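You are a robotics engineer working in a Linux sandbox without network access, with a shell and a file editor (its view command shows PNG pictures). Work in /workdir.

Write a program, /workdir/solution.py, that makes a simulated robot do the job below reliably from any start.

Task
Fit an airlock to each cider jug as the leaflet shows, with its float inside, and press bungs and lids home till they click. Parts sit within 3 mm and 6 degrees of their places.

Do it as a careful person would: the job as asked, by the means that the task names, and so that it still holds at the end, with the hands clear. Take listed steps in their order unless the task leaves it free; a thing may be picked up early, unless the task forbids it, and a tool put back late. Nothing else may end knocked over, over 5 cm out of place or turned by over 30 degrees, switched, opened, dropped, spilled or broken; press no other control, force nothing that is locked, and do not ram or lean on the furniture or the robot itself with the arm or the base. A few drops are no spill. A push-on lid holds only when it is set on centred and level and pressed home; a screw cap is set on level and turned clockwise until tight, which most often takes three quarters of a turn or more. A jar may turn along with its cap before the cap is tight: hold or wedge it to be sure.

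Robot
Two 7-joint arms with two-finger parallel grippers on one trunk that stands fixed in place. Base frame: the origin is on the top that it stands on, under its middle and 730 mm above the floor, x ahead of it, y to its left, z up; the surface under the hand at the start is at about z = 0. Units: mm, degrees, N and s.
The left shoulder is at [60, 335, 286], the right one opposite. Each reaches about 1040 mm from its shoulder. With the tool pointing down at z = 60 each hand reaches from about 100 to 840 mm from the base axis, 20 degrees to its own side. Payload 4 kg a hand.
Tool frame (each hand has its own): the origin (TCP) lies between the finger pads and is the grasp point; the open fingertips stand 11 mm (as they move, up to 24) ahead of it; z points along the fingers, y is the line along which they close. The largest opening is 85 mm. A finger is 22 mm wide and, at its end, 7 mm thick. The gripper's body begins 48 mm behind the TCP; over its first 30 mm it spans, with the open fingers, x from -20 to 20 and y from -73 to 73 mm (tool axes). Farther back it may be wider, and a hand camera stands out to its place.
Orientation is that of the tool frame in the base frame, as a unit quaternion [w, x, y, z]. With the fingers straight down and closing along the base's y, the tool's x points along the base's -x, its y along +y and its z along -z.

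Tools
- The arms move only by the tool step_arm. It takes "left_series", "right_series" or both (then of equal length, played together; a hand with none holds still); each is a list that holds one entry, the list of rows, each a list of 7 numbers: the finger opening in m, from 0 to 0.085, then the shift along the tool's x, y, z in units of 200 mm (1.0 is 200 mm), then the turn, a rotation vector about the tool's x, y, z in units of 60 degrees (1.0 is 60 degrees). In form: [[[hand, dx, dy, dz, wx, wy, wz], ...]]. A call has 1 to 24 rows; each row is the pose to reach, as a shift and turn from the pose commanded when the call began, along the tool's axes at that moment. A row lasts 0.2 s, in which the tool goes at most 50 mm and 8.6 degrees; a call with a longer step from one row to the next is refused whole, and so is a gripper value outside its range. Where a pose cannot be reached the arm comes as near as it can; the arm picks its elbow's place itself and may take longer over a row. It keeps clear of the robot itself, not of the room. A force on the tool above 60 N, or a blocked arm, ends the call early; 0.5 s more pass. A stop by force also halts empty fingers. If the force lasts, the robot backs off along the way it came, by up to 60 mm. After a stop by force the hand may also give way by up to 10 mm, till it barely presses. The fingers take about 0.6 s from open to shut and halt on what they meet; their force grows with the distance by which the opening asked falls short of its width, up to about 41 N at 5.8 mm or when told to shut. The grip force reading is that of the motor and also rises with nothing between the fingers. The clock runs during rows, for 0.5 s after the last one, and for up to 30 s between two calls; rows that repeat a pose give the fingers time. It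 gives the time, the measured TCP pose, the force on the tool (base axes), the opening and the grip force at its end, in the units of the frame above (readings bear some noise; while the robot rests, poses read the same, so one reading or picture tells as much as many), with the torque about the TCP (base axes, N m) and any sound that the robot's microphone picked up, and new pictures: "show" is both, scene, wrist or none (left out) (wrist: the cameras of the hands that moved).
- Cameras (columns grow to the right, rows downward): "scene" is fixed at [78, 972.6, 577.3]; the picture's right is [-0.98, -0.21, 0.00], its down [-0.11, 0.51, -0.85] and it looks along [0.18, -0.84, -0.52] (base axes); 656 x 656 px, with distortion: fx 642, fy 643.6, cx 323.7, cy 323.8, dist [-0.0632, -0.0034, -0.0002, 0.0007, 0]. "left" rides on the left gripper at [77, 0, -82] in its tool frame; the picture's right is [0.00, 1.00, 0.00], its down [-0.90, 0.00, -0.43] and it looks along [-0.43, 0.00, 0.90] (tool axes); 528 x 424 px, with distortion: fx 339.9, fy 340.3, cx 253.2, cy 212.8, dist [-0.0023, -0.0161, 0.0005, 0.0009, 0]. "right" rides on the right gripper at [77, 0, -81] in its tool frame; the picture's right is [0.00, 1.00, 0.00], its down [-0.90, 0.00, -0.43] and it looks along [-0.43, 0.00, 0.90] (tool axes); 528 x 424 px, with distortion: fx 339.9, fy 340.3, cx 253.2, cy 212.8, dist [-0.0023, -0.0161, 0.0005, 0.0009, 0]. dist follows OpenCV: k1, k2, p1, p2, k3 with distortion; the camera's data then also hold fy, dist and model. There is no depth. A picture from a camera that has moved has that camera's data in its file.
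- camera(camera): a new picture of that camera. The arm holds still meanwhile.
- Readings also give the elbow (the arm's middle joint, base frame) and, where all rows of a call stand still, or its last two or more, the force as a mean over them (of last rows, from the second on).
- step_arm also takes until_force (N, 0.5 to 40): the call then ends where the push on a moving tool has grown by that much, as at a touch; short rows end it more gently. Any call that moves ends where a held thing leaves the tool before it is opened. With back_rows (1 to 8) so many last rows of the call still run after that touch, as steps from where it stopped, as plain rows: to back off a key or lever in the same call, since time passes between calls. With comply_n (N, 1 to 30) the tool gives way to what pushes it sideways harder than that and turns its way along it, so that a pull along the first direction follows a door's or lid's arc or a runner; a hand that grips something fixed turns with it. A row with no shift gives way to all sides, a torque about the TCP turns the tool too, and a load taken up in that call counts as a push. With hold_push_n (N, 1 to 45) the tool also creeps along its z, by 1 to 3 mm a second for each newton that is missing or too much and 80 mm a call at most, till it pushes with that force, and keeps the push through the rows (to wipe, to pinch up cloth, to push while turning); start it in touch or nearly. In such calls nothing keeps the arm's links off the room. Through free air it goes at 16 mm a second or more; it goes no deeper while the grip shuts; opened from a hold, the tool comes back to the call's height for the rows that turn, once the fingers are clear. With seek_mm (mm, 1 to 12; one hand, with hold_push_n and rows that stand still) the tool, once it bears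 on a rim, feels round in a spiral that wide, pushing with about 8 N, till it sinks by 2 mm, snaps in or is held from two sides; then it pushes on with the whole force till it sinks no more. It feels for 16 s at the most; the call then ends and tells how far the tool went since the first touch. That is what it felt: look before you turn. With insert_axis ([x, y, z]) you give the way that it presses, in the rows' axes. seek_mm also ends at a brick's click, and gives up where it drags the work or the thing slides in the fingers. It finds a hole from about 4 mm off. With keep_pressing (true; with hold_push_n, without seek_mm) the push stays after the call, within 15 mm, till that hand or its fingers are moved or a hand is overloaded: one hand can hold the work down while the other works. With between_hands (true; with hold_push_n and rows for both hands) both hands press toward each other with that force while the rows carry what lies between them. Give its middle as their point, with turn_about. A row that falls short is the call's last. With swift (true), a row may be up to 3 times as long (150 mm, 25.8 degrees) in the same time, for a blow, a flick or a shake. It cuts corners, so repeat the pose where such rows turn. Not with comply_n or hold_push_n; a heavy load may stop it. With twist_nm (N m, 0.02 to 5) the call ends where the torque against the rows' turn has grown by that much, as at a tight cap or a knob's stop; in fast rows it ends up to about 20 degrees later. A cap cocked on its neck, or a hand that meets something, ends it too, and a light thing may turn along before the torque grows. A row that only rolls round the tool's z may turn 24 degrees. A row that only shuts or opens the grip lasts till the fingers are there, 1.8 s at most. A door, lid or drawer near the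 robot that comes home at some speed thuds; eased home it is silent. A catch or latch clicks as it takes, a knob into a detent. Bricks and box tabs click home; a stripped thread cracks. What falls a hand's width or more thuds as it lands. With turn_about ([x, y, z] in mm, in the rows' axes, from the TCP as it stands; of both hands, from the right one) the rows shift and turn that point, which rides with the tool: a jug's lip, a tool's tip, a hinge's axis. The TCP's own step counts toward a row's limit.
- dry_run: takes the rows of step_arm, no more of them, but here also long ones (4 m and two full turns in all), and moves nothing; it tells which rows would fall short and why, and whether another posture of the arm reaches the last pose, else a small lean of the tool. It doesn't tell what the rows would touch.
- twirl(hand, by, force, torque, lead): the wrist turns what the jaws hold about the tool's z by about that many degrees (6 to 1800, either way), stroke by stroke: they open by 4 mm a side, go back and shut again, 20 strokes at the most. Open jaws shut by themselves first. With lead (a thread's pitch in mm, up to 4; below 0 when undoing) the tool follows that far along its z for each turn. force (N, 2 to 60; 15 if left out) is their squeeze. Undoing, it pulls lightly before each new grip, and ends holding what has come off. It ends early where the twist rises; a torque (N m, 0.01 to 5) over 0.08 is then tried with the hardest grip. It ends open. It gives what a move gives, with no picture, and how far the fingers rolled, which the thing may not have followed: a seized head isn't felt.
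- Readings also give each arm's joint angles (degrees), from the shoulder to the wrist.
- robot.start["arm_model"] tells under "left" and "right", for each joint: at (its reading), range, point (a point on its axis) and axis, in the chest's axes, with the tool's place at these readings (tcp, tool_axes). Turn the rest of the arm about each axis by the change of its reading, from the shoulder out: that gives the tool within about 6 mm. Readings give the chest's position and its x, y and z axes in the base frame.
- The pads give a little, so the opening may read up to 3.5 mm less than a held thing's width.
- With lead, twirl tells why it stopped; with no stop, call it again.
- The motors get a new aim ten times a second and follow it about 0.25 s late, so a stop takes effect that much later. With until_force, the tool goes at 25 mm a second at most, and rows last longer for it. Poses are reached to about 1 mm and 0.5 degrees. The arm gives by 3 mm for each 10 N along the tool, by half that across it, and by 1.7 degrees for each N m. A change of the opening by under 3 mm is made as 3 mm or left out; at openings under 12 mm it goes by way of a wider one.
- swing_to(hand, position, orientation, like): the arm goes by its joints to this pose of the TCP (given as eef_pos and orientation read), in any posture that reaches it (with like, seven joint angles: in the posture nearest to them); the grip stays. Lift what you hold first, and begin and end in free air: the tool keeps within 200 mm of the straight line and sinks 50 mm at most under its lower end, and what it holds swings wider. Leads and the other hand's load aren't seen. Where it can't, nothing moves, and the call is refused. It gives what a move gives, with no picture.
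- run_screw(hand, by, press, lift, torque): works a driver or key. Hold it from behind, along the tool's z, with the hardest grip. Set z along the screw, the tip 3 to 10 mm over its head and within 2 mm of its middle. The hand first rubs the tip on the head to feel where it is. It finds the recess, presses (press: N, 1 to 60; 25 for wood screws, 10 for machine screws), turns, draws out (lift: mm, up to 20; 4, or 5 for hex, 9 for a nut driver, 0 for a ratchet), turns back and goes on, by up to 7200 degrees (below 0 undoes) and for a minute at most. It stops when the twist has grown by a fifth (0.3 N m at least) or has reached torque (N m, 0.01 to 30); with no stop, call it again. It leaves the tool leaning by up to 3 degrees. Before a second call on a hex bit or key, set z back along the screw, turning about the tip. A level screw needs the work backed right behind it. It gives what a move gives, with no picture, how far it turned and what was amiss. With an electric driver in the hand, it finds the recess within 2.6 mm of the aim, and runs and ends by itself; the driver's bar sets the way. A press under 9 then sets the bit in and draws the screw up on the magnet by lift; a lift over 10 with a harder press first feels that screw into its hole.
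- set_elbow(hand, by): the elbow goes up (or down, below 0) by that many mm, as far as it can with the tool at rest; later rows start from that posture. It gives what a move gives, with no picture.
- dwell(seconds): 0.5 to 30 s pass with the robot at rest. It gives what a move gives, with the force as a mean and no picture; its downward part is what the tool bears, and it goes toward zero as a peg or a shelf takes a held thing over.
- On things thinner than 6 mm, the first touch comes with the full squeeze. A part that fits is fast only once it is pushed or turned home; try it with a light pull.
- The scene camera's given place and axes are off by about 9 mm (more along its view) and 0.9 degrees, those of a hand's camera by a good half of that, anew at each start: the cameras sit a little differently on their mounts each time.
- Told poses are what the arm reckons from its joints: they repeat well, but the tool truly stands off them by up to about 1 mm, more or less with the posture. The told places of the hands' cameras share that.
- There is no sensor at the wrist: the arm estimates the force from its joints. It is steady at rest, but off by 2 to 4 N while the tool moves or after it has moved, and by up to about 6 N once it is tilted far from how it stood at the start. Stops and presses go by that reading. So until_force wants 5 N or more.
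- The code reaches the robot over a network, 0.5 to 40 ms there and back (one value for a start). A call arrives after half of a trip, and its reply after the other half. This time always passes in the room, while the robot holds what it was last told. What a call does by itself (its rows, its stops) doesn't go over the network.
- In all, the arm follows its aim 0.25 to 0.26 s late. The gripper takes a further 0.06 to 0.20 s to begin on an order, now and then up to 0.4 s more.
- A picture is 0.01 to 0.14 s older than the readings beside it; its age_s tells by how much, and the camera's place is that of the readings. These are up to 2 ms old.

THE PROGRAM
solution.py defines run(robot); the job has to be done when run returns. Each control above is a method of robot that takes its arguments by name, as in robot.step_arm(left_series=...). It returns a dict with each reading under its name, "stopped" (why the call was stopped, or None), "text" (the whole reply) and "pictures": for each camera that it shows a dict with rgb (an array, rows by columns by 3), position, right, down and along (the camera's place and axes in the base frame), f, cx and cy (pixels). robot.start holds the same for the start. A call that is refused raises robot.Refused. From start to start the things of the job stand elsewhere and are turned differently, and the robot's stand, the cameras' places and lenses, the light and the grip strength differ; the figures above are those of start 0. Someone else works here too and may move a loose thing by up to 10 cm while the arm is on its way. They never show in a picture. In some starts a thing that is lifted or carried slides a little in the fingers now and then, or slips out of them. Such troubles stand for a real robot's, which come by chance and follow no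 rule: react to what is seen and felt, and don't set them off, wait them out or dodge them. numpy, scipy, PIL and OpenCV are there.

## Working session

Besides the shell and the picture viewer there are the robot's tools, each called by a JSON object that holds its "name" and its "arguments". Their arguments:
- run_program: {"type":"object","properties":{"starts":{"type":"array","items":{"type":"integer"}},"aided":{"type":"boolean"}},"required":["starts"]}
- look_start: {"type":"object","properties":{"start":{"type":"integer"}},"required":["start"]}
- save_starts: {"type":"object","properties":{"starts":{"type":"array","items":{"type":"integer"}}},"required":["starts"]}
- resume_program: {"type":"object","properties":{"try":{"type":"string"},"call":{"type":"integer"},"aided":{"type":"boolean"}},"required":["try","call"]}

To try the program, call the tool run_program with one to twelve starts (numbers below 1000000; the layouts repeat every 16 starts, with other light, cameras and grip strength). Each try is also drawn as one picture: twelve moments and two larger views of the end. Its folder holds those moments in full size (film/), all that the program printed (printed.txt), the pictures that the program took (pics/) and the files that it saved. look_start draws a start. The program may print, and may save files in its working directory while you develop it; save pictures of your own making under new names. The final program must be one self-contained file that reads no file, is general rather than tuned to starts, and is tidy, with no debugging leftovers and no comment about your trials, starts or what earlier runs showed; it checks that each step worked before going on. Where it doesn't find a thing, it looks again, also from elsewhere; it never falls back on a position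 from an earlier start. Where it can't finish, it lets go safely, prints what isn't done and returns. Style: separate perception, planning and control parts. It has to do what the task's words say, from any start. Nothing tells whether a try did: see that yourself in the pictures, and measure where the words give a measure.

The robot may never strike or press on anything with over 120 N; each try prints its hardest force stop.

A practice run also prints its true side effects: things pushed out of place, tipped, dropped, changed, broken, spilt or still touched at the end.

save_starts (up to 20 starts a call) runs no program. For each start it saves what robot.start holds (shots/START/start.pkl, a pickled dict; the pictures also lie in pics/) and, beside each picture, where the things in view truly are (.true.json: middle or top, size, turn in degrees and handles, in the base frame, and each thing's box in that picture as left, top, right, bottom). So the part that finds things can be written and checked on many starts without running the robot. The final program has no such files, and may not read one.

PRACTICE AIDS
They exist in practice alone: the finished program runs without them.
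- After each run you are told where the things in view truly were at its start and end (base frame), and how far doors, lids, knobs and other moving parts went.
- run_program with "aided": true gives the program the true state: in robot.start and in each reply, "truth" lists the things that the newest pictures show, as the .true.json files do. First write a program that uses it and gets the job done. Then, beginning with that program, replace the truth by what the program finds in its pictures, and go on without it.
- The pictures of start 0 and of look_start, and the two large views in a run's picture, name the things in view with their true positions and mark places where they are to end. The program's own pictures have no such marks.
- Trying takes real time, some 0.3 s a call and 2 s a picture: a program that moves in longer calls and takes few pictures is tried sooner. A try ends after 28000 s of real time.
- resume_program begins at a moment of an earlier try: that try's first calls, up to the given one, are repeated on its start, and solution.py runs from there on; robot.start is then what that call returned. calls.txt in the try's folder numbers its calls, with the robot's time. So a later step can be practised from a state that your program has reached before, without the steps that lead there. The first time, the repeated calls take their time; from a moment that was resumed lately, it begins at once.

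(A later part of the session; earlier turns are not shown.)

```bash
cd /workdir && cat dev/src/00_head.py dev/src/10_geometry.py dev/src/20_vision.py
```

```text
"""Fit an airlock to each of three cider jugs: bungs, then bodies, then floats, then lids.

The file has five parts: geometry, perception, planning, control and the task itself.
Lengths are in mm, angles in degrees and forces in N, in the robot's base frame.
"""
from contextlib import suppress
from copy import copy
from dataclasses import dataclass, field, replace
from functools import cache
from itertools import permutations, product

import cv2
import numpy as np
from scipy.ndimage import maximum_filter
from scipy.optimize import least_squares
from scipy.spatial.transform import Rotation

# ======================================================================================
# Geometry: poses, solids and the shapes of the things and of the hand
# ======================================================================================

X, Y, Z = np.eye(3)
ZERO = np.zeros(3)


def vec(*values):
    return np.array(values, float)


def length(v):
    return np.sqrt(np.einsum("...i,...i", v, v))


def unit(v):
    return v / np.maximum(length(v), 1e-9)[..., None]


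def angle_between(a, b):
    return float(np.degrees(np.arccos(np.clip(unit(a) @ unit(b), -1, 1))))


def rotation(rotvec):
    return Rotation.from_rotvec(rotvec, degrees=True).as_matrix()


def rotvec_of(matrix):
    return Rotation.from_matrix(matrix).as_rotvec(degrees=True)


def heading(degrees):
    """The level unit vector at this angle from the base's x."""
    return vec(np.cos(np.radians(degrees)), np.sin(np.radians(degrees)), 0)


def leaning(tilt, yaw):
    return np.cos(np.radians(tilt)) * Z + np.sin(np.radians(tilt)) * heading(yaw)


def axes_along(z, x_hint=None):
    """Axes (as columns) with this z, and x as near to the hint as it can be."""
    z = unit(z)
    if x_hint is None:
        x_hint = X if abs(z[0]) < 0.9 else Y
    x = unit(x_hint - z * (x_hint @ z))
    return np.stack([x, np.cross(z, x), z], axis=1)


def turn_onto(a, b):
    """The least rotation that takes direction a to direction b."""
    return rotation(unit(np.cross(a, b)) * angle_between(a, b))


@dataclass(frozen=True, eq=False)
class Pose:
    p: np.ndarray
    R: np.ndarray = field(default_factory=lambda: np.eye(3))

    def __matmul__(self, other):
        return Pose(self.p + self.R @ other.p, self.R @ other.R)

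    @property
    def z(self):
        return self.R[:, 2]

    def inverse(self):
        return Pose(-self.R.T @ self.p, self.R.T)

    def outer(self, points):
        """Points given in this frame, in the frame around it."""
        return points @ self.R.T + self.p

    def inner(self, points):
        """Points given in the frame around this one, in this frame."""
        return (points - self.p) @ self.R

    def shifted(self, shift):
        return Pose(self.p + shift, self.R)

    def turned(self, matrix, about):
        return Pose(about + matrix @ (self.p - about), matrix @ self.R)


def solid_distance(local, half, rounded):
    """How far points are from a box or a cylinder about the origin; below 0 inside it."""
    x, y, z = (np.abs(local[..., i]) - half[..., i] for i in range(3))
    x = np.where(rounded, length(local[..., :2]) - half[..., 0], x)
    y = np.where(rounded, -np.inf, y)
    outside = np.sqrt(sum(np.maximum(gap, 0) ** 2 for gap in (x, y, z)))
    return outside + np.minimum(np.maximum(np.maximum(x, y), z), 0)


@dataclass(frozen=True, eq=False)
class Solid:
    """A box with these half sizes, or with round=True the cylinder about z within it."""
    pose: Pose
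    half: np.ndarray
    round: bool = False

    def distance(self, points):
        return solid_distance(self.pose.inner(points), self.half, self.round)

    def entry(self, eye, rays):
        """How far each ray from the eye goes till it meets the solid (inf if it misses)."""
        normals, half = np.eye(3), self.half
        if self.round:
            normals = np.array([heading(a) for a in (0, 45, 90, 135)] + [Z])
            half = half[[0, 0, 0, 0, 2]]
        start = normals @ self.pose.inner(eye)
        slope = rays @ self.pose.R @ normals.T + 1e-12
        a, b = (-half - start) / slope, (half - start) / slope
        near, far = np.minimum(a, b).max(axis=-1), np.maximum(a, b).min(axis=-1)
        return np.where((near < far) & (far > 0), near, np.inf)

    def grown(self, margin):
        return replace(self, half=self.half + margin)

    def placed(self, pose):
        return replace(self, pose=pose @ self.pose)

    def skin(self, spacing):
        """Points all over the surface, about this far apart."""
        steps = [np.linspace(-1, 1, int(np.ceil(2 * h / spacing)) + 1) for h in self.half]
        grid = np.stack(np.meshgrid(*steps), axis=-1).reshape(-1, 3)
        grid = grid[np.abs(grid).max(axis=1) == 1]
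        if self.round:
            grid[:, :2] = unit(grid[:, :2]) * np.abs(grid[:, :2]).max(axis=1, keepdims=True)
        return self.pose.outer(grid * self.half)


def box(x, y, z):
    """The box that spans these three ranges."""
    spans = np.array([x, y, z], float)
    return Solid(Pose(spans.mean(axis=1)), np.ptp(spans, axis=1) / 2)


def cylinder(radius, z, x=0, y=0):
    return replace(box((x - radius, x + radius), (y - radius, y + radius), z), round=True)


def solids_of(things):
    return [solid for thing in things for solid in thing.solids]


def clearance(points, solids):
    """How far each point is from the nearest solid; below 0 inside one."""
    gaps = np.full(np.shape(points)[:-1], np.inf)
    for solid in solids:
        gaps = np.minimum(gaps, solid.distance(points))
    return gaps


def floor_height(place, solids):
    """The height of what a thing let down over this place would land on."""
    above = vec(*place[:2], 1000)
    return max([0.0] + [1000 - float(solid.entry(above, -Z)) for solid in solids])


@dataclass(frozen=True, eq=False)
class Curves:
    """Points on the curves that a thing shows in a picture, with their directions.

    look is 0 where the curve parts two shades, 1 for a bright line and -1 for a dark one.
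    """
    points: np.ndarray
    tangents: np.ndarray
    look: np.ndarray

    def __getitem__(self, index):
        return Curves(self.points[index], self.tangents[index], self.look[index])

    def seen_from(self, eye):
        return self


def joined(*curves):
    return Curves(*(np.concatenate([getattr(c, name) for c in curves])
                    for name in ("points", "tangents", "look")))


def line(a, b, spacing=2.5, look=0):
    a, b = vec(*a), vec(*b)
    n = max(1, round(length(b - a) / spacing))
    points = a + np.outer((np.arange(n) + 0.5) / n, b - a)
    return Curves(points, np.tile(unit(b - a), (n, 1)), np.full(n, look))


def ring(radius, z, x=0, y=0, spacing=2.5, look=0):
    a = np.linspace(0, 2 * np.pi, round(2 * np.pi * radius / spacing), endpoint=False)
    out = np.stack([np.cos(a), np.sin(a), 0 * a], axis=1)
    return Curves(vec(x, y, z) + radius * out, np.cross(Z, out), np.full(len(a), look))


def rectangle(x, y, z, spacing=6):
    corners = [(x[0], y[0], z), (x[1], y[0], z), (x[1], y[1], z), (x[0], y[1], z)]
    return joined(*(line(corners[i - 1], corners[i], spacing) for i in range(4)))


@dataclass(frozen=True, eq=False)
class Shape:
    """A turned part. Its frame has the origin at its foot and z towards its top."""
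    name: str
    profile: tuple      # corners of the outline, (radius, height), from the foot up
    marks: tuple = ()   # further rings: (radius, height, look, outward and upward facing)

    @property
    def height(self):
        return self.profile[-1][1]

    @property
    def radius(self):
        return max(r for r, _ in self.profile)

    @property
    def middle(self):
        return vec(0, 0, self.height / 2)

    @property
    def solids(self):
        """One cylinder for the wide top, and one for the narrow foot if there is one."""
        shoulder = min(h for r, h in self.profile if r == self.radius)
        top = cylinder(self.radius, (shoulder, self.height))
        if shoulder == 0:
            return (top,)
        return top, cylinder(max(r for r, h in self.profile if h < shoulder), (0, shoulder))

    def resting(self, place, axis):
        """The pose with this axis, its middle over the place and its lowest point level with it."""
        pose = Pose(-axis * self.height / 2, axes_along(axis))
        return pose.shifted(place - self.lowest(pose) * Z)

    def lowest(self, pose):
        return pose.p[2] + min(h * pose.z[2] - r * length(pose.z[:2]) for r, h in self.profile)

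    def seen_from(self, eye):
        """The outline, creases and marks that an eye at this place sees."""
        corners = np.array([(0, 0), *self.profile, (0, self.height)], float)
        sides = np.diff(corners, axis=0)
        normals = unit(sides[:, ::-1] * vec(1, -1))

        def facing(points, normal, least=0.05):
            outward = normal[0] * unit(points * vec(1, 1, 0)) + normal[1] * Z
            return np.sum(outward * unit(eye - points), axis=1) > least

        curves = []
        for (r, h), below, above in zip(corners[1:], normals, normals[1:]):
            if below[0] * above[1] > below[1] * above[0]:
                edge = ring(r, h)
                a, b = facing(edge.points, below), facing(edge.points, above)
                curves.append(edge[(a != b) | (a & (below @ above < 0.3))])
        for (r0, h0), (r1, h1), (out, up) in zip(corners, corners[1:], normals):
            grazing = (r0 + up / max(out, 1e-6) * (h0 - eye[2])) / max(length(eye[:2]), 1e-6)
            if abs(grazing) < 0.95:
                for a in np.arctan2(eye[1], eye[0]) + vec(1, -1) * np.arccos(grazing):
                    way = heading(np.degrees(a))
                    curves.append(line(r0 * way + h0 * Z, r1 * way + h1 * Z))
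        curves = joined(*curves)
        sight = curves.points[:, None] + (unit(eye - curves.points)[:, None]
                                          * vec(2, 4, 7, 11, 16, 23, 32, 45)[:, None])
        outline = np.interp(sight[..., 2], corners[1:-1, 1], corners[1:-1, 0], left=0, right=0)
        curves = [curves[~np.any(length(sight[..., :2]) < outline - 0.7, axis=1)]]
        for r, h, look, normal in self.marks:
            mark = ring(r, h, look=look)
            curves.append(mark[facing(mark.points, normal, 0.25)])
        return joined(*curves)


UP, DOWN, OUT = (0, 1), (0, -1), (1, 0)
BUNG = Shape("bung", ((12, 0), (14.2, 4), (14.2, 14), (19.3, 14), (19.3, 26), (18.3, 27)),
             ((4.75, 25, 0, UP), (6.4, 27, 0, UP), (18.3, 27, 0, UP), (19.3, 26, 0, OUT),
              (4.75, 0, 0, DOWN)))
BODY = Shape("body", ((3.2, 0), (4.5, 5), (4.5, 32.5), (16.5, 32.5), (16.5, 90)),
             ((15.6, 90, 1, UP), (16.5, 60, -1, OUT)))
FLOAT = Shape("float", ((10.5, 0), (10.5, 35), (9.5, 36)), ((9.5, 36, 0, UP), (9.3, 0, 0, DOWN)))
TUBE = joined(ring(4.5, 74.5, spacing=1), ring(2.7, 74.5, spacing=1))     # in the body's cup
LID = Shape("lid", ((19, 0), (19, 11), (18, 12)), ((19, 11, 0, OUT), (17.2, 0, 0, DOWN)))
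RESTING_TILTS = {BUNG: (0, 63, 180), BODY: (90, 180), FLOAT: (0, 90, 180), LID: (0, 180)}


@dataclass(frozen=True, eq=False)
class Squeezed:
    """A shape as it looks when it is scaled along its axes, like rubber in a grip."""
    shape: Shape
    scale: np.ndarray

    def seen_from(self, eye):
        curves = self.shape.seen_from(eye / self.scale)
        return Curves(curves.points * self.scale, unit(curves.tangents * self.scale), curves.look)


@dataclass(frozen=True, eq=False)
class Prop:
    """A thing that stands on the table: the curves that it shows and the room it takes."""
    name: str
    curves: Curves
    solids: tuple

    def seen_from(self, eye):
        return self.curves


@dataclass(eq=False)
class Thing:
    """A shape or a prop at a place."""
    model: object
    pose: Pose
    score: float = 0.0          # how well the pictures bear it out
    inspected: bool = False     # whether it was seen from close by and from several sides

    @property
    def solids(self):
        return [solid.placed(self.pose) for solid in self.model.solids]

    @property
    def middle(self):
        return self.pose.outer(self.model.middle)


JUGS = (-100, 0, 100)       # along the carrier
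PLANK_Z, NECK_Z = 124.5, 152.0
BOARD_Z, RACK_Z, RACKED_BODY_Z, BENCH_Z = 9.0, 45.0, 13.0, 110.0
LEAFLET_SLOPE = 60.0

CARRIER = Prop("carrier", joined(rectangle((-162, 162), (-30, 30), PLANK_Z),
                                 *(ring(24.25, PLANK_Z, x, spacing=4) for x in JUGS)),
               (box((-162, 162), (-52, 52), (0, 47)), box((-162, 162), (-30, 30), (0, PLANK_Z)),
                *(box((x - 6, x + 6), (-52, 52), (0, 118)) for x in (-156, 156)),
                *(cylinder(47, (0, 112), x) for x in JUGS),
                *(cylinder(21, (0, NECK_Z), x) for x in JUGS)))
BOARD = Prop("board", rectangle((-85, 85), (-105, 105), BOARD_Z),
             (box((-85, 85), (-105, 105), (0, BOARD_Z)),))
RACK = Prop("rack", joined(rectangle((-75, 75), (-3, 88), RACK_Z), BOARD.curves,
                           *(ring(5.5, RACK_Z, *hole) for hole in ((-50, 65), (0, 20), (50, 65)))),
            (*BOARD.solids, box((-75, 75), (-3, 88), (0, RACK_Z))))
BENCH = Prop("bench", joined(line((0, 0, BENCH_Z), (200, 0, BENCH_Z), 5),
                             line((0, 0, BENCH_Z), (0, 250, BENCH_Z), 5)),
             (box((0, 800), (0, 800), (0, BENCH_Z)), box((30, 800), (150, 800), (0, 240))))
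LEAFLET = Prop("leaflet", rectangle((-210, 210), (4, 304), 0),
               (box((-210, 210), (0, 306), (-170, 0)),))

# The robot's own stand, and the table with what lines its far edge.

SIDES = {"left": 1, "right": -1}
OTHER = {"left": "right", "right": "left"}


def shoulder(side):
    return vec(60, 330 * SIDES[side], 285.8)


TABLE = box((-500, 1500), (-1500, 1500), (-100, 0))
FIXTURES = (box((790, 1500), (-1500, 1500), (0, 450)),
            box((-90, 60), (-45, 45), (0, 170)),
            box((-400, 10), (-35, 35), (0, 900)),
            *(cylinder(50, (0, 330), *shoulder(side)[:2]) for side in SIDES))

# The hand, in its tool frame.

PAD_HALF_WIDTH = 11.0
WIDE_OPEN = 85.0
CAMERA_MOUNT = Pose(vec(76.85, 0, -81.4), rotation(-25.48 * Y) @ rotation(90 * Z))


def fingertip(opening):
    """How far the fingertips stand ahead of the TCP: the fingers swing on an arc."""
    return np.sqrt(57.15 ** 2 - (opening / 2 - 4.9) ** 2) - 32.5


def finger_solids(opening):
    h, tip = opening / 2, fingertip(opening)
    solids = []
    for s in (1, -1):
        solids += [box((-11, 11), (s * h, s * (h + 7.5)), (tip - 38, tip)),
                   box((-9, 9), (s * (h + 7), s * (h + 13)), (tip - 40, tip - 6)),
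                   box((-19.5, 19.5), (s * (h + 1), s * (h + 32)), (tip - 62, tip - 39))]
    return solids


def hand_solids(opening):
    span = max(opening / 2 + 32, 70)
    return finger_solids(opening) + [
        box((-20, 20), (-span, span), (-100, -48)),
        cylinder(41, (-200, -100)),
        box((35, 104), (-23, 23), (-128, -82)),
        box((35, 87), (-46, 46), (-180, -133)),
< truncated lines 405-419 >
...size = rgb.shape[1::-1]
        maps = cv2.initUndistortRectifyMap(self.K, vec(*picture.get("dist", [0] * 5)), None,
                                           self.K, self.size, cv2.CV_32FC1)
        self.rgb = cv2.remap(rgb, *maps, cv2.INTER_LANCZOS4, borderMode=cv2.BORDER_REPLICATE)
        smooth = cv2.GaussianBlur(self.rgb.astype(np.float32) / 255, (0, 0), 0.6)
        self.lab = cv2.cvtColor(smooth, cv2.COLOR_RGB2Lab)
        axes = np.stack([picture["right"], picture["down"], picture["along"]], axis=1)
        self.tool = Pose(tcp, Rotation.from_matrix(axes).as_matrix() @ CAMERA_MOUNT.R.T)
        self.opening, self.mount = opening, mount
        self.hand = [solid.grown(1.5).placed(self.tool) for solid in (*finger_solids(opening), *held)]

    def from_the_hand(self):
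        """This view in the tool's own frame, where what the hand holds stands still."""
        view = copy(self)
        view.tool = Pose(ZERO)
        view.hand = [solid.grown(1.5) for solid in finger_solids(self.opening)]
        return view

    @property
    def camera(self):
        return self.tool @ self.mount

    def project(self, points):
        local = self.camera.inner(points)
        return (local @ self.K.T)[..., :2] / np.maximum(local[..., 2:], 1)

    def bearings(self, pixels):
        """The rays through these pixels, in the camera's frame."""
        return unit(np.insert(pixels, 2, 1, axis=-1) @ np.linalg.inv(self.K).T)

    def shows(self, points, screens=()):
        """Which points are in the picture and hidden neither by the hand nor by screens."""
        pixels, eye = self.project(points), self.camera.p
        seen = np.all((pixels > 4) & (pixels < vec(*self.size) - 5), axis=-1)
        rays, distance = unit(points - eye), length(points - eye)
        for solid in (*self.hand, *screens):
            seen &= solid.entry(eye, rays) > distance
        return seen

    def sample(self, pixels):
        pixels = pixels.astype(np.float32)
        return cv2.remap(self.lab, pixels[..., 0], pixels[..., 1], cv2.INTER_CUBIC,
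                         borderMode=cv2.BORDER_REPLICATE)


EDGE_CONTRAST = 3.0
LINE_CONTRAST = 1.5
LINE_WIDTH = 1.3


def trace(view, points, tangents, look, reach):
    """Look across the curve at each point for the nearest clear edge, within about reach px.

    Gives the curve's normals in the picture, the edges' offsets along them, and from
    0 to 1 how clear the edges are.
    """
    pixels = view.project(points)
    along = unit(view.project(points + 0.5 * tangents) - pixels)
    normals = along[:, ::-1] * vec(-1, 1)
    scale = view.K[0, 0] / np.median(length(points - view.camera.p))
    flank = int(np.clip(round(2 * (0.5 * LINE_WIDTH * scale + 1.2)), 3, 7))
    count = int(np.ceil(5 * reach)) + flank + 1
    offsets = 0.5 * np.arange(-count, count + 1)
    across = pixels[:, None] + normals[:, None] * offsets[:, None]
    profile = sum(view.sample(across + s * along[:, None]) for s in (-1.5, 0, 1.5)) / 3

    def shifted(by):
        return profile[:, flank + by:profile.shape[1] - flank + by]

    step = length(shifted(2) - shifted(-2)) / (2 * EDGE_CONTRAST)
    rises = [look[:, None] * (shifted(0) - shifted(by))[..., 0] for by in (flank, -flank)]
    ridge = np.maximum(0.7 * np.minimum(*rises) + 0.15 * sum(rises), 0) / LINE_CONTRAST
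    response = np.where(look[:, None] == 0, step, ridge)
    before, at, after = response[:, :-2], response[:, 1:-1], response[:, 2:]
    place = offsets[flank + 1:-flank - 1] + 0.25 * (after - before) / np.maximum(
        2 * at - before - after, 1e-6)
    clear = np.where((at >= before) & (at > after), at ** 2 / (at ** 2 + 1), 0)
    merit = clear * at ** 0.25 * np.exp(-0.5 * (np.clip(place, -99, 99) / reach) ** 2)
    best = np.arange(len(points)), merit.argmax(axis=1)
    return normals, np.where(clear[best] > 0, place[best], 0), clear[best]


def visible_curves(model, pose, view, screens=()):
    curves = model.seen_from(pose.inner(view.camera.p))
    curves = Curves(pose.outer(curves.points), curves.tangents @ pose.R.T, curves.look)
    return curves[view.shows(curves.points, screens)]


def fit(model, pose, views, slack, axes=np.eye(3), pivot=(0, 0, 0), reach=3.0, screens=()):
    """Move a model from this pose till its curves lie on the edges in the views.

    slack tells how far off the pose may be: three shifts along these axes, and three
    turns about them, round the pivot (a point of the model).
    """
    freedom = np.kron(np.eye(2), axes) * np.asarray(slack, float)
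    moved = np.zeros(6)
    for width in (*np.geomspace(reach, 0.8, 2 + int(np.ceil(2 * np.log2(reach / 0.8)))), 0.8):
        centre = pose.outer(vec(*pivot))
        normal_matrix, pull = np.eye(6), -moved
        for view in views:
            curves = visible_curves(model, pose, view, screens)
            if len(curves.look) < 5:
                continue
            normals, offsets, clear = trace(view, curves.points, curves.tangents, curves.look,
                                            width)
            pixels = view.project(curves.points)
            gain = np.stack([np.sum((view.project(curves.points + 0.1 * e) - pixels) * normals,
                                    axis=1) / 0.1 for e in (X, Y, Z)], axis=1)
            lever = np.radians(np.cross(curves.points - centre, gain))
            jacobian = np.hstack([gain, lever]) @ freedom
            weights = clear / (1 + (offsets / width) ** 2) ** 2 / max(width, 1.2) ** 2
            normal_matrix += jacobian.T @ (jacobian * weights[:, None])
            pull = pull + jacobian.T @ (weights * offsets)
        step = np.linalg.solve(normal_matrix, pull)
        moved += step
        shift, turn = np.split(freedom @ step, 2)
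        pose = pose.turned(rotation(turn), centre).shifted(shift)
    return pose


def support(model, pose, views, screens=()):
    """The share of the model's visible curves that the views show where they should be."""
    found = [np.zeros(15)]
    for view in views:
        curves = visible_curves(model, pose, view, screens)
        if len(curves.look) >= 5:
            _, offsets, clear = trace(view, curves.points, curves.tangents, curves.look, 1.0)
            found.append(clear * np.exp(-0.5 * (offsets / 0.8) ** 2))
    return float(np.concatenate(found).mean())


def matched_bearings(views):
    """Features that two views share: the views' numbers and the rays in their cameras."""
    sift = cv2.SIFT_create(contrastThreshold=0.015, enable_precise_upscale=True)
    features = []
    for view in views:
        keys, descriptors = sift.detectAndCompute(
            cv2.cvtColor(view.rgb, cv2.COLOR_RGB2GRAY), None)
        bearings = view.bearings(np.array([k.pt for k in keys]))
        free = view.shows(view.camera.outer(400 * bearings))
        features.append((bearings[free], descriptors[free]))
    matches = []
    for i, (rays_i, descriptors_i) in enumerate(features):
        for j, (rays_j, descriptors_j) in enumerate(features[:i]):
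            pairs = cv2.BFMatcher().knnMatch(descriptors_i, descriptors_j, k=2)
            matches += [(i, j, rays_i[m.queryIdx], rays_j[m.trainIdx])
                        for m, second in pairs if m.distance < 0.75 * second.distance]
    return [np.array(column) for column in zip(*matches)]


def pad_edges(opening):
    """The edges of the pads that stand against the background in the hand's own picture."""
    tip = fingertip(opening)
    return joined(*(edge for y in (opening / 2, -opening / 2) for edge in (
        line((-PAD_HALF_WIDTH, y, tip - 33), (-PAD_HALF_WIDTH, y, tip - 5), 1),
        line((-6, y, tip), (6, y, tip), 0.5))))


def calibrate(views):
    """The camera's true mount on the hand, from views taken with the same opening.

    Rays to the features that two views share must meet, which fixes how the camera is
    turned; the pads, which every picture shows, fix where it sits.
    """
    first, second, rays_a, rays_b = matched_bearings(views)
    places = np.array([v.tool.p for v in views])
    turns = np.array([v.tool.R for v in views])
    focal = views[0].K[0, 0]

    def mount_at(x):
        return CAMERA_MOUNT @ Pose(x[:3], rotation(x[3:]))

    def misses(x):
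        mount = mount_at(x)
        eyes = places + turns @ mount.p
        a = np.einsum("nij,nj->ni", turns[first], rays_a @ mount.R.T)
        b = np.einsum("nij,nj->ni", turns[second], rays_b @ mount.R.T)
        base = eyes[second] - eyes[first]
        normal_a, normal_b = np.cross(base, b), np.cross(base, a)
        return focal * np.sum(a * normal_a, 1) / np.hypot(length(normal_a), length(normal_b))

    def solve(x, scale, extra):
        return least_squares(lambda x: np.r_[misses(x), extra(x), scale * x / vec(*[5] * 3, *[0.5] * 3)],
                             x, loss="cauchy", f_scale=scale).x

    x = np.zeros(6)
    for scale in (5, 2, 0.7):
        x = solve(x, scale, lambda x: [])

    pads = views[0].from_the_hand()
    pads.lab = np.median([v.lab for v in views], axis=0)
    edges = pad_edges(np.mean([v.opening for v in views]))
    for reach in (6, 3, 1):
        pads.mount = mount_at(x)
        normals, offsets, clear = trace(pads, edges.points, edges.tangents, edges.look, reach)
        found = pads.project(edges.points) + normals * offsets[:, None]

        def pad_misses(x):
            pads.mount = mount_at(x)
            miss = np.sum((pads.project(edges.points) - found) * normals, axis=1)
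            return np.tile(miss * clear, 12)

        x = solve(x, max(0.5, reach / 2), pad_misses)
    return mount_at(x)


def textured_points(views):
    """The places of the features that two views share."""
    first, second, a, b = matched_bearings(views)
    eyes = np.array([v.camera.p for v in views])
    turns = np.array([v.camera.R for v in views])
    a, b = np.einsum("nij,nj->ni", turns[first], a), np.einsum("nij,nj->ni", turns[second], b)
    normal, base = np.cross(a, b), eyes[second] - eyes[first]
    depth = np.sum(np.cross(base, b) * normal, axis=1) / np.maximum(length(normal) ** 2, 1e-9)
    meet = (length(normal) > 0.15) & (np.abs(np.sum(base * unit(normal), axis=1)) < 2)
    return (eyes[first] + a * depth[:, None])[meet & (depth > 50)]


class Plan:
    """Views laid onto parallel planes and averaged: only what lies in a plane stays sharp."""

    STEP = 1.5

    def __init__(self, views, x, y, frame=Pose(ZERO)):
        self.views, self.frame = views, frame @ Pose(vec(x[0], y[0], 0))
        self.size = int((x[1] - x[0]) / self.STEP), int((y[1] - y[0]) / self.STEP)
        self.masks = [self.usable(view) for view in views]
        self.layers = {}

    def usable(self, view):
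        """Where a view sees the planes steeply enough, and not its own fingers."""
        columns, rows = np.meshgrid(*(np.arange(1.5, n, 4) for n in view.size))
        rays = view.bearings(np.stack([columns, rows], axis=-1)) @ view.camera.R.T
        good = view.shows(view.camera.p + 400 * rays) & (rays @ self.frame.z < -0.55)
        return cv2.resize(cv2.erode(good.astype(np.float32), np.ones((3, 3))), view.size)

    def average(self, z, measure):
        """The mean over the views of a measure of their colours, in the plane at height z."""
        total = np.zeros(self.size[::-1], np.complex64)
        weight = np.full(self.size[::-1], 0.5, np.float32)
        for view, mask in zip(self.views, self.masks):
            plane = view.camera.inverse() @ self.frame @ Pose(z * Z)
            warp = view.K @ np.column_stack([plane.R[:, :2] * self.STEP, plane.p])
            flags = cv2.INTER_LINEAR | cv2.WARP_INVERSE_MAP
            seen = cv2.warpPerspective(mask, warp, self.size, flags=flags)
            seen *= (warp[2, 0] * np.arange(self.size[0]) + warp[2, 2]
                     + warp[2, 1] * np.arange(self.size[1])[:, None]) > 0
            left, top, width, height = cv2.boundingRect((seen > 0).astype(np.uint8))
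            if min(width, height) > 8:
                area = np.s_[top:top + height, left:left + width]
                warp = warp @ np.array([[1, 0, left], [0, 1, top], [0, 0, 1]])
                lab = cv2.warpPerspective(view.lab, warp, (width, height), flags=flags)
                total[area] += measure(lab) * seen[area]
                weight += seen
        return total / weight

    @staticmethod
    def edge_directions(lab):
        """Edges as complex numbers: twice their direction, and up to 1 by their clearness."""
        gradient = (cv2.Sobel(lab, -1, 1, 0, scale=1 / 8)
                    + 1j * cv2.Sobel(lab, -1, 0, 1, scale=1 / 8))
        squares = gradient ** 2
        doubled = squares[..., 0] + squares[..., 1] + squares[..., 2]
        return doubled / (np.abs(doubled) + 2.0)

    def layer(self, z):
        if z not in self.layers:
            self.layers[z] = self.average(z, self.edge_directions)
        return self.layers[z]

    def peaks(self, scores, count, apart, shrink=1):
        """The best separate places of a score map: (row, column, position)."""
        size = max(3, int(apart / self.STEP / shrink))
        rows, columns = np.nonzero((scores == maximum_filter(scores, size)) & (scores > 0))
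        best = np.argsort(-scores[rows, columns])[:count]
        return [(r, c, (vec(c, r, 0) * shrink + (shrink - 1) / 2 * vec(1, 1, 0)) * self.STEP)
                for r, c in zip(rows[best], columns[best])]

    def search(self, curves, z, yaws, count, shrink=1):
        """The poses in the plane at height z at which flat curves match the edges best."""
        step = self.STEP * shrink
        layer = [cv2.resize(part, None, fx=1 / shrink, fy=1 / shrink, interpolation=cv2.INTER_AREA)
                 for part in (self.layer(z).real.copy(), self.layer(z).imag.copy())]
        half = int(length(curves.points[:, :2]).max() / step) + 2
        scores = []
        for yaw in yaws:
            points, tangents = (v @ rotation(yaw * Z).T for v in (curves.points, curves.tangents))
            kernel = np.zeros((2 * half + 1,) * 2, np.complex64)
            cells = np.round(points[:, 1::-1].T / step).astype(int) + half
            np.add.at(kernel, tuple(cells), -(tangents[:, 0] + 1j * tangents[:, 1]) ** 2)
            scores.append(sum(cv2.filter2D(part, -1, weights / len(points),
                                           borderType=cv2.BORDER_CONSTANT)
                              for part, weights in zip(layer, (kernel.real, kernel.imag))))
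        best = np.argmax(scores, axis=0)
        return [self.frame @ Pose(place, rotation(yaws[best[r, c]] * Z))
                for r, c, place in self.peaks(np.max(scores, axis=0), count, 20, shrink)]

    def blobs(self, has_colour, z, radius):
        """The places at height z where patches of a colour lie."""
        share = self.average(z, has_colour).real.copy()
        share = cv2.GaussianBlur(share, (0, 0), 0.5 * radius / self.STEP)
        return [self.frame.outer(place)
                for _, _, place in self.peaks(share - 0.3, 60, 1.5 * radius)]
```

```bash
cd /workdir && tail -8 dev/src/10_geometry.py; head -22 dev/src/20_vision.py; cat dev/src/30_scene.py dev/src/35_world.py
```

```text
    return finger_solids(opening) + [
        box((-20, 20), (-span, span), (-100, -48)),
        cylinder(41, (-200, -100)),
        box((35, 104), (-23, 23), (-128, -82)),
        box((35, 87), (-46, 46), (-180, -133)),
        box((-58, -33), (-19, 19), (-126, -86))]


# ======================================================================================
# Perception: pictures, the camera's true mount, and fitting shapes to edges
# ======================================================================================

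class View:
    """A picture of a hand camera, undistorted, with the tool's pose when it was taken."""

    def __init__(self, picture, tcp, opening, mount, held=()):
        self.K = np.array([[picture["f"], 0, picture["cx"]],
                           [0, picture.get("fy", picture["f"]), picture["cy"]], [0, 0, 1]])
        rgb = np.asarray(picture["rgb"])
        self.size = rgb.shape[1::-1]
        maps = cv2.initUndistortRectifyMap(self.K, vec(*picture.get("dist", [0] * 5)), None,
                                           self.K, self.size, cv2.CV_32FC1)
        self.rgb = cv2.remap(rgb, *maps, cv2.INTER_LANCZOS4, borderMode=cv2.BORDER_REPLICATE)
        smooth = cv2.GaussianBlur(self.rgb.astype(np.float32) / 255, (0, 0), 0.6)
        self.lab = cv2.cvtColor(smooth, cv2.COLOR_RGB2Lab)
        axes = np.stack([picture["right"], picture["down"], picture["along"]], axis=1)
        self.tool = Pose(tcp, Rotation.from_matrix(axes).as_matrix() @ CAMERA_MOUNT.R.T)
        self.opening, self.mount = opening, mount
        self.hand = [solid.grown(1.5).placed(self.tool) for solid in (*finger_solids(opening), *held)]

# ======================================================================================
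# Perception: finding the props and the parts
# ======================================================================================

TABLE_X, TABLE_Y = (20, 760), (-740, 900)
LEVEL = (4, 4, 1.5, 0, 0, 2)


def best_fit(model, poses, views, slack, reach, **how):
    """The best supported of the fits that begin at these poses, or None without any."""
    fits = [fit(model, pose, views, slack, reach=reach, **how) for pose in poses]
    things = [Thing(model, pose, support(model, pose, views, how.get("screens", ())))
              for pose in fits]
    return max(things, key=lambda thing: thing.score, default=None)


def find_carrier(plan):
    poses = plan.search(CARRIER.curves, PLANK_Z, np.arange(0, 180, 2.0), 3, shrink=3)
    return best_fit(CARRIER, poses, plan.views, LEVEL, 5)


def find_leaflet(views, others):
    """The leaflet's print gives many points on its leaning face; its outline does the rest."""
    points = textured_points(views)
    points = points[(points[:, 2] > 20) & (points[:, 2] < 270) & (clearance(points, others) > 25)]
    feet = []
    for yaw in np.arange(0, 360, 1.0):
        face = rotation(yaw * Z) @ rotation(LEAFLET_SLOPE * X)
        depths = points @ face[:, 2]
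        close = np.abs(depths - depths[::3, None]) < 3
        feet += [(row.sum(), face, points[row]) for row in close[np.argsort(-close.sum(1))[:1]]]
    count, face, on_face = max(feet, key=lambda foot: foot[0], default=(0, None, None))
    if count < 12:
        return None
    middle = np.median(on_face, axis=0)
    middle += face[:, 2] * np.median((on_face - middle) @ face[:, 2])
    frame = Pose(middle - face[:, 1] * middle[2] / face[2, 1], face)
    poses = [frame @ Pose(x * X) for x in range(-200, 201, 2)]
    ranked = sorted(poses, key=lambda pose: -support(LEAFLET, pose, views))
    return best_fit(LEAFLET, ranked[:3], views, (4, 4, 0, 0, 0, 1), 4)


def find_props(plan):
    """The carrier, the two boards, the leaflet and the bench, as far as they are seen."""
    views = plan.views
    block = RACK.curves[RACK.curves.points[:, 2] == RACK_Z]
    rack = best_fit(RACK, plan.search(block, RACK_Z, np.arange(0, 360, 4.0), 3, shrink=2),
                    views, LEVEL, 5)
    boards = [pose for pose in plan.search(BOARD.curves, BOARD_Z, np.arange(0, 180, 3.0), 12, 3)
              if rack is None or length(pose.p - rack.pose.p) > 150]
    found = [find_carrier(plan), rack, best_fit(BOARD, boards[:3], views, LEVEL, 5),
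             best_fit(BENCH, plan.search(BENCH.curves, BENCH_Z, [0], 2, shrink=2), views,
                      (4, 4, 1, 0, 0, 0), 5)]
    props = [thing for thing in found if thing and thing.score > 0.35]
    leaflet = find_leaflet(views, solids_of(props))
    return {thing.model.name: replace(thing, pose=thing.pose.shifted(-thing.pose.p[2] * Z))
            for thing in (*props, leaflet) if thing}


def chroma(lab):
    return np.hypot(lab[..., 1], lab[..., 2])


def hue(lab):
    return np.degrees(np.arctan2(lab[..., 2], lab[..., 1]))


def is_red(lab):
    return (chroma(lab) > 38) & (hue(lab) > 20) & (hue(lab) < 47)


def is_orange(lab):
    return (chroma(lab) > 42) & (hue(lab) > 46) & (hue(lab) < 72)


def is_pale(lab):
    return (chroma(lab) < 19) & (lab[..., 0] > 25)


COLOURS = {BUNG: is_orange, BODY: is_pale, FLOAT: is_pale, LID: is_red}
LEAST_SUPPORT = {BUNG: 0.42, BODY: 0.22, FLOAT: 0.3, LID: 0.42}


def colour_share(part, views, screens=()):
    """The share of the part's face that has its colour in the views."""
    core = part.solids[0]
    points = replace(core, half=0.6 * core.half).skin(6)
    hits = [np.zeros(10)]
    for view in views:
        seen = view.shows(points, screens)
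        if seen.any():
            hits.append(COLOURS[part.model](view.sample(view.project(points[None, seen]))[0]))
    return float(np.concatenate(hits).mean())


def overlaps(part, solids):
    """Whether the wide end of a part would take up the same room as any of these solids."""
    core = part.solids[0]
    points = np.vstack([replace(core, half=share * core.half).skin(5) for share in (1, 0.5, 0.1)])
    return clearance(points, solids).min() < -3.5


def guesses(shape, plan, solids):
    """Rough poses that are worth a fit, in groups: one group for each spot of the plan."""
    groups = []
    if shape in (BUNG, LID):
        tilts = {BUNG: ((63, 20), (90, 20)), LID: ((25, 60), (155, 90), (90, 20))}[shape]
        axes = [Z, -Z] + [leaning(tilt, yaw) for tilt, step in tilts for yaw in range(0, 360, step)]
        for place in plan.blobs(COLOURS[shape], shape.height / 2 + 8, shape.radius):
            place[2] = floor_height(place, solids)
            if place[2] < RACK_Z + 5 and clearance(place + 25 * Z, solids) > 5:
                groups.append([shape.resting(place, axis) for axis in axes])
        return groups[:8]
    top = ring(shape.radius - 0.5, 0, spacing=1.5)
    stands = [(0, Z), (BOARD_Z, Z)]
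    if shape is BODY:
        stands += [(RACKED_BODY_Z, Z), (0, -Z), (BOARD_Z, -Z)]
    for floor, axis in stands:
        level = floor + 2 * shape.solids[0].half[2] if axis[2] < 0 else floor + shape.height
        groups += [[shape.resting(pose.p + floor * Z, axis)]
                   for pose in plan.search(top, level - 0.5, [0], 6 if axis[2] > 0 else 2)]
    lying = shape.resting(np.zeros(3), X)
    outline = shape.seen_from(lying.inner(2000 * Z))
    outline = Curves(lying.outer(outline.points), outline.tangents @ lying.R.T, outline.look)
    yaws = np.arange(0, 360 if shape is BODY else 180, 7.5)
    for floor in (0, BOARD_Z):
        groups += [[pose.shifted(floor * Z) @ lying]
                   for pose in plan.search(outline, floor + shape.radius, yaws, 10)]
    return [group for group in groups if not overlaps(Thing(shape, group[0]), solids)]


def nearest_views(point, views, screens, count):
    showing = [view for view in views if view.shows(point, screens)]
    return sorted(showing, key=lambda view: length(view.camera.p - point))[:count]


def settle(shape, poses, views, screens):
    """Fit a part to the views from the likeliest of these poses; None if it isn't there."""
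    views = nearest_views(poses[0].outer(shape.middle), views, screens, 5)
    if len(views) < 2 or colour_share(Thing(shape, poses[0]), views, screens) < 0.3:
        return None
    how = dict(pivot=shape.middle, screens=screens)
    if len(poses) > 3:
        rough = [best_fit(shape, [pose], views[:2], (3, 3, 1, 3, 3, 6), 3, **how) for pose in poses]
        poses = [thing.pose for thing in sorted(rough, key=lambda thing: -thing.score)[:3]]
    part = best_fit(shape, poses, views, (3, 3, 2, 2, 2, 5), 3, **how)
    if part.score < LEAST_SUPPORT[shape] or colour_share(part, views, screens) < 0.5:
        return None
    return part


def closed_top(part, views, screens):
    """Above 0 if a float's top is its closed end, below 0 if not; near 0 if the views can't tell.

    The hollow end is much darker than the wall beside it.
    """
    votes = []
    for sign, centre in ((1, part.pose.outer(FLOAT.height * Z)), (-1, part.pose.p)):
        for view in views:
            sight = unit(view.camera.p - centre)
            facing = sign * part.pose.z @ sight
            face = centre + 4 * unit(sight - part.pose.z * (sight @ part.pose.z))
            if facing > 0.25 and view.shows(face, screens):
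                wall = np.vstack([part.middle, part.pose.outer(ring(9.8, 0).points) + centre - part.pose.p])
                lightness = view.sample(view.project(np.vstack([face, wall]))[None])[0, :, 0]
                ratio = lightness[0] / np.percentile(lightness[1:], 90)
                votes.append(sign * facing * np.clip((ratio - 0.6) / 0.2, -1, 1))
    return float(np.sum(votes))


def upside_down(part):
    return Thing(part.model, part.pose.turned(rotation(180 * part.pose.R[:, 0]), part.middle),
                 part.score)


def at_rest(part, solids):
    """The part without the small tilt and the small gap to its floor that a fit leaves."""
    pose = part.pose
    for axis in (Z, -Z, unit(pose.z * vec(1, 1, 0))):
        if angle_between(pose.z, axis) < 4.5:
            pose = pose.turned(turn_onto(pose.z, axis), part.middle)
    floor = floor_height(part.middle, solids)
    floors = vec(0, floor, RACKED_BODY_Z if abs(floor - RACK_Z) < 1 else floor)
    gap = min(part.model.lowest(pose) - floors, key=abs)
    return replace(part, pose=pose.shifted(-gap * Z) if abs(gap) < 4 else pose)


def find_parts(shape, plan, solids, known=()):
    """The loose parts of this shape that the plan shows among solids, best seen first."""
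    groups = [[part.pose] for part in known] + guesses(shape, plan, solids)
    fits = [settle(shape, poses, plan.views, solids) for poses in groups]
    parts = []
    for part in sorted(filter(None, fits), key=lambda part: -part.score):
        if not overlaps(part, solids + solids_of(parts)):
            if shape is FLOAT and closed_top(part, plan.views, solids) < 0:
                part = upside_down(part)
            parts.append(at_rest(part, solids))
    return parts
# ======================================================================================
# Perception: close views, and what is known of the work
# ======================================================================================

ORDER = (BUNG, BODY, FLOAT, LID)
SEAT_Z = {BUNG: 138.0, BODY: 133.0, FLOAT: 173.0, LID: 214.0}
LEAST_CLOSE_SUPPORT = {BUNG: 0.35, BODY: 0.25, FLOAT: 0.25, LID: 0.35}
SURE_SUPPORT = 0.38
STANDS = ("carrier", "rack", "board")


def refit(part, views, slack, screens, limit=5.0):
    """The part as close views show it; None if it isn't within the limit of where it should be."""
    seen = best_fit(part.model, [part.pose], views, slack, 6, pivot=part.model.middle,
                    screens=screens)
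    there = (seen.score > LEAST_CLOSE_SUPPORT[part.model] and length(seen.middle - part.middle) < limit
             and colour_share(seen, views, screens) > 0.2)
    return seen if there else None


def find_in_hand(held, views):
    """The held part in the tool's frame; between flat pads it can only slide and swing.

    One camera tells distance poorly, so a slide is believed only if it fits clearly better.
    """
    views = [view.from_the_hand() for view in views]
    model, opening = held.model, views[0].opening
    if model is BUNG and opening > 1.6 * BUNG.radius:
        model = Squeezed(BUNG, vec(1, (opening + 0.3) / (2 * BUNG.radius), 1))
    pads = (fingertip(opening) - 8) * Z
    pivot, sliding = held.pose.inner(pads), (3, 0.2, 3, 0.3, 4, 0.3)
    poses = [held.pose.turned(rotation(swing * Y), pads).shifted(vec(x, 0, z))
             for x, z, swing in product((0, -4, 4), (0, -4, 4, 8), (0, -12, 12))]
    rough = sorted((best_fit(model, [pose], views[-1:], sliding, 6, pivot=pivot) for pose in poses),
                   key=lambda thing: -thing.score)
    slid = best_fit(model, [thing.pose for thing in rough[:3]], views, sliding, 4, pivot=pivot)
    kept = best_fit(model, [held.pose], views, (1.5, 0.2, 0.2, 0.3, 0.5, 0.3), 4, pivot=pivot)
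    seen = replace(kept if kept.score > slid.score - 0.11 else slid, model=held.model)
    return seen if seen.score > LEAST_CLOSE_SUPPORT[held.model] else None


def is_gone(prop, views, screens):
    """Whether the views show enough of a prop's place to tell that it isn't there."""
    shown = sum(len(visible_curves(prop.model, prop.pose, view, screens).look) for view in views)
    if shown < 0.5 * len(prop.model.curves.look):
        return False
    seen = best_fit(prop.model, [prop.pose], views, (2, 2, 1.5, 0, 0, 0.5), 4, screens=screens)
    return seen.score < 0.25 or length((seen.pose.p - prop.pose.p)[:2]) > 5


def is_same(old, new):
    return length(old.middle - new.middle) < 4 and abs(old.pose.z @ new.pose.z) > 0.98


class World:
    """The props, the loose parts, and which parts each jug has got."""

    def __init__(self):
        self.props = {}
        self.loose = []
        self.fitted = []    # (shape, jug)

    def seated(self, shape, jug):
        return Thing(shape, self.props["carrier"].pose @ Pose(vec(jug, 0, SEAT_Z[shape])))

    def fitted_parts(self):
        return [self.seated(shape, jug) for shape, jug in self.fitted]

    def loose_parts(self, shape):
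        return [part for part in self.loose if part.model is shape]

    def open_jugs(self, shape):
        return [jug for jug in JUGS if (shape, jug) not in self.fitted]

    def solids(self, but=None):
        things = (*self.props.values(), *self.fitted_parts(), *self.loose)
        return solids_of(thing for thing in things if thing is not but)

    def table_spots(self):
        """Spots among the work or close beside it, and so well in from the table's edges."""
        spots = np.array([(x, y, 0.0) for x in range(150, 600, 30) for y in range(-750, 900, 30)])
        stands = [self.props[name].pose.p for name in STANDS if name in self.props]
        return spots[length(spots[:, None] - stands).min(axis=1) < 250]

    def update(self, views, x=TABLE_X, y=TABLE_Y, held=None):
        """Take in what the views show of this part of the table, while a shape may be held."""
        plan = Plan(views, np.clip(x, *TABLE_X), np.clip(y, *TABLE_Y))
        self.update_props(plan)
        for shape in ORDER:
            known = self.loose_parts(shape)
            self.loose = [part for part in self.loose if part not in known]
            wanted = len(self.open_jugs(shape)) - (shape is held)
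            if wanted:
                solids = [*self.solids(), *FIXTURES]
                unseen = [part for part in known
                          if len(nearest_views(part.middle, views, solids, 2)) < 2]
                found = find_parts(shape, plan, solids + solids_of(unseen),
                                   [part for part in known if part not in unseen])
                found = [next((old for old in known if old.inspected and is_same(old, part)), part)
                         for part in found]
                self.loose += sorted(unseen + found, key=lambda part: -part.score)[:wanted]

    def note_inspected(self, place):
        """What a close look at this place didn't bear out isn't there."""
        for part in [part for part in self.loose if length((part.middle - place)[:2]) < 40]:
            part.inspected = True
            if part.score < SURE_SUPPORT:
                self.loose.remove(part)

    def update_props(self, plan):
        gone = [name for name, prop in self.props.items() if name in STANDS
                and is_gone(prop, plan.views, self.solids(but=prop))]
        if gone or not self.is_known:
            for name, prop in find_props(plan).items():
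                old = self.props.get(name)
                if old and name == "carrier" and old.pose.R[:, 0] @ prop.pose.R[:, 0] < 0:
                    prop.pose = prop.pose.turned(rotation(180 * Z), prop.pose.p)
                if old is None or name in gone:
                    self.props[name] = prop

    @property
    def is_known(self):
        return "carrier" in self.props and "leaflet" in self.props

    def screens_for(self, jug):
        return solids_of(self.seated(*fit) for fit in self.fitted if fit[1] != jug)

    def find_seat(self, shape, jug, views):
        """Where close views put the foot of this shape in a jug; None if they don't show it."""
        if shape is BUNG:
            carrier = best_fit(CARRIER, [self.props["carrier"].pose], views, LEVEL, 6,
                               screens=self.screens_for(jug))
            return carrier.pose.outer(vec(jug, 0, SEAT_Z[BUNG])) if carrier.score > 0.3 else None
        base = BUNG if shape is BODY else BODY
        seen = refit(self.seated(base, jug), views, (1.5, 1.5, 1, 1, 1, 0), self.screens_for(jug))
        return seen and seen.pose.outer(base.height * Z) + (
            SEAT_Z[shape] - SEAT_Z[base] - base.height) * Z

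    def find_seated(self, shape, jug, views):
        """The part that the views show in this seat, or None. A float hides the cup's tube."""
        seen = refit(self.seated(shape, jug), views, (2, 2, 1.5, 1.5, 1.5, 0),
                     self.screens_for(jug) + self.props["carrier"].solids, limit=4.0)
        if seen and shape is FLOAT:
            tube = best_fit(TUBE, [self.seated(BODY, jug).pose], views, (1, 1, 0.5, 0, 0, 0), 3)
            seen = seen if seen.score > tube.score else None
        return seen if seen and angle_between(seen.pose.z, Z) < 6 else None
```

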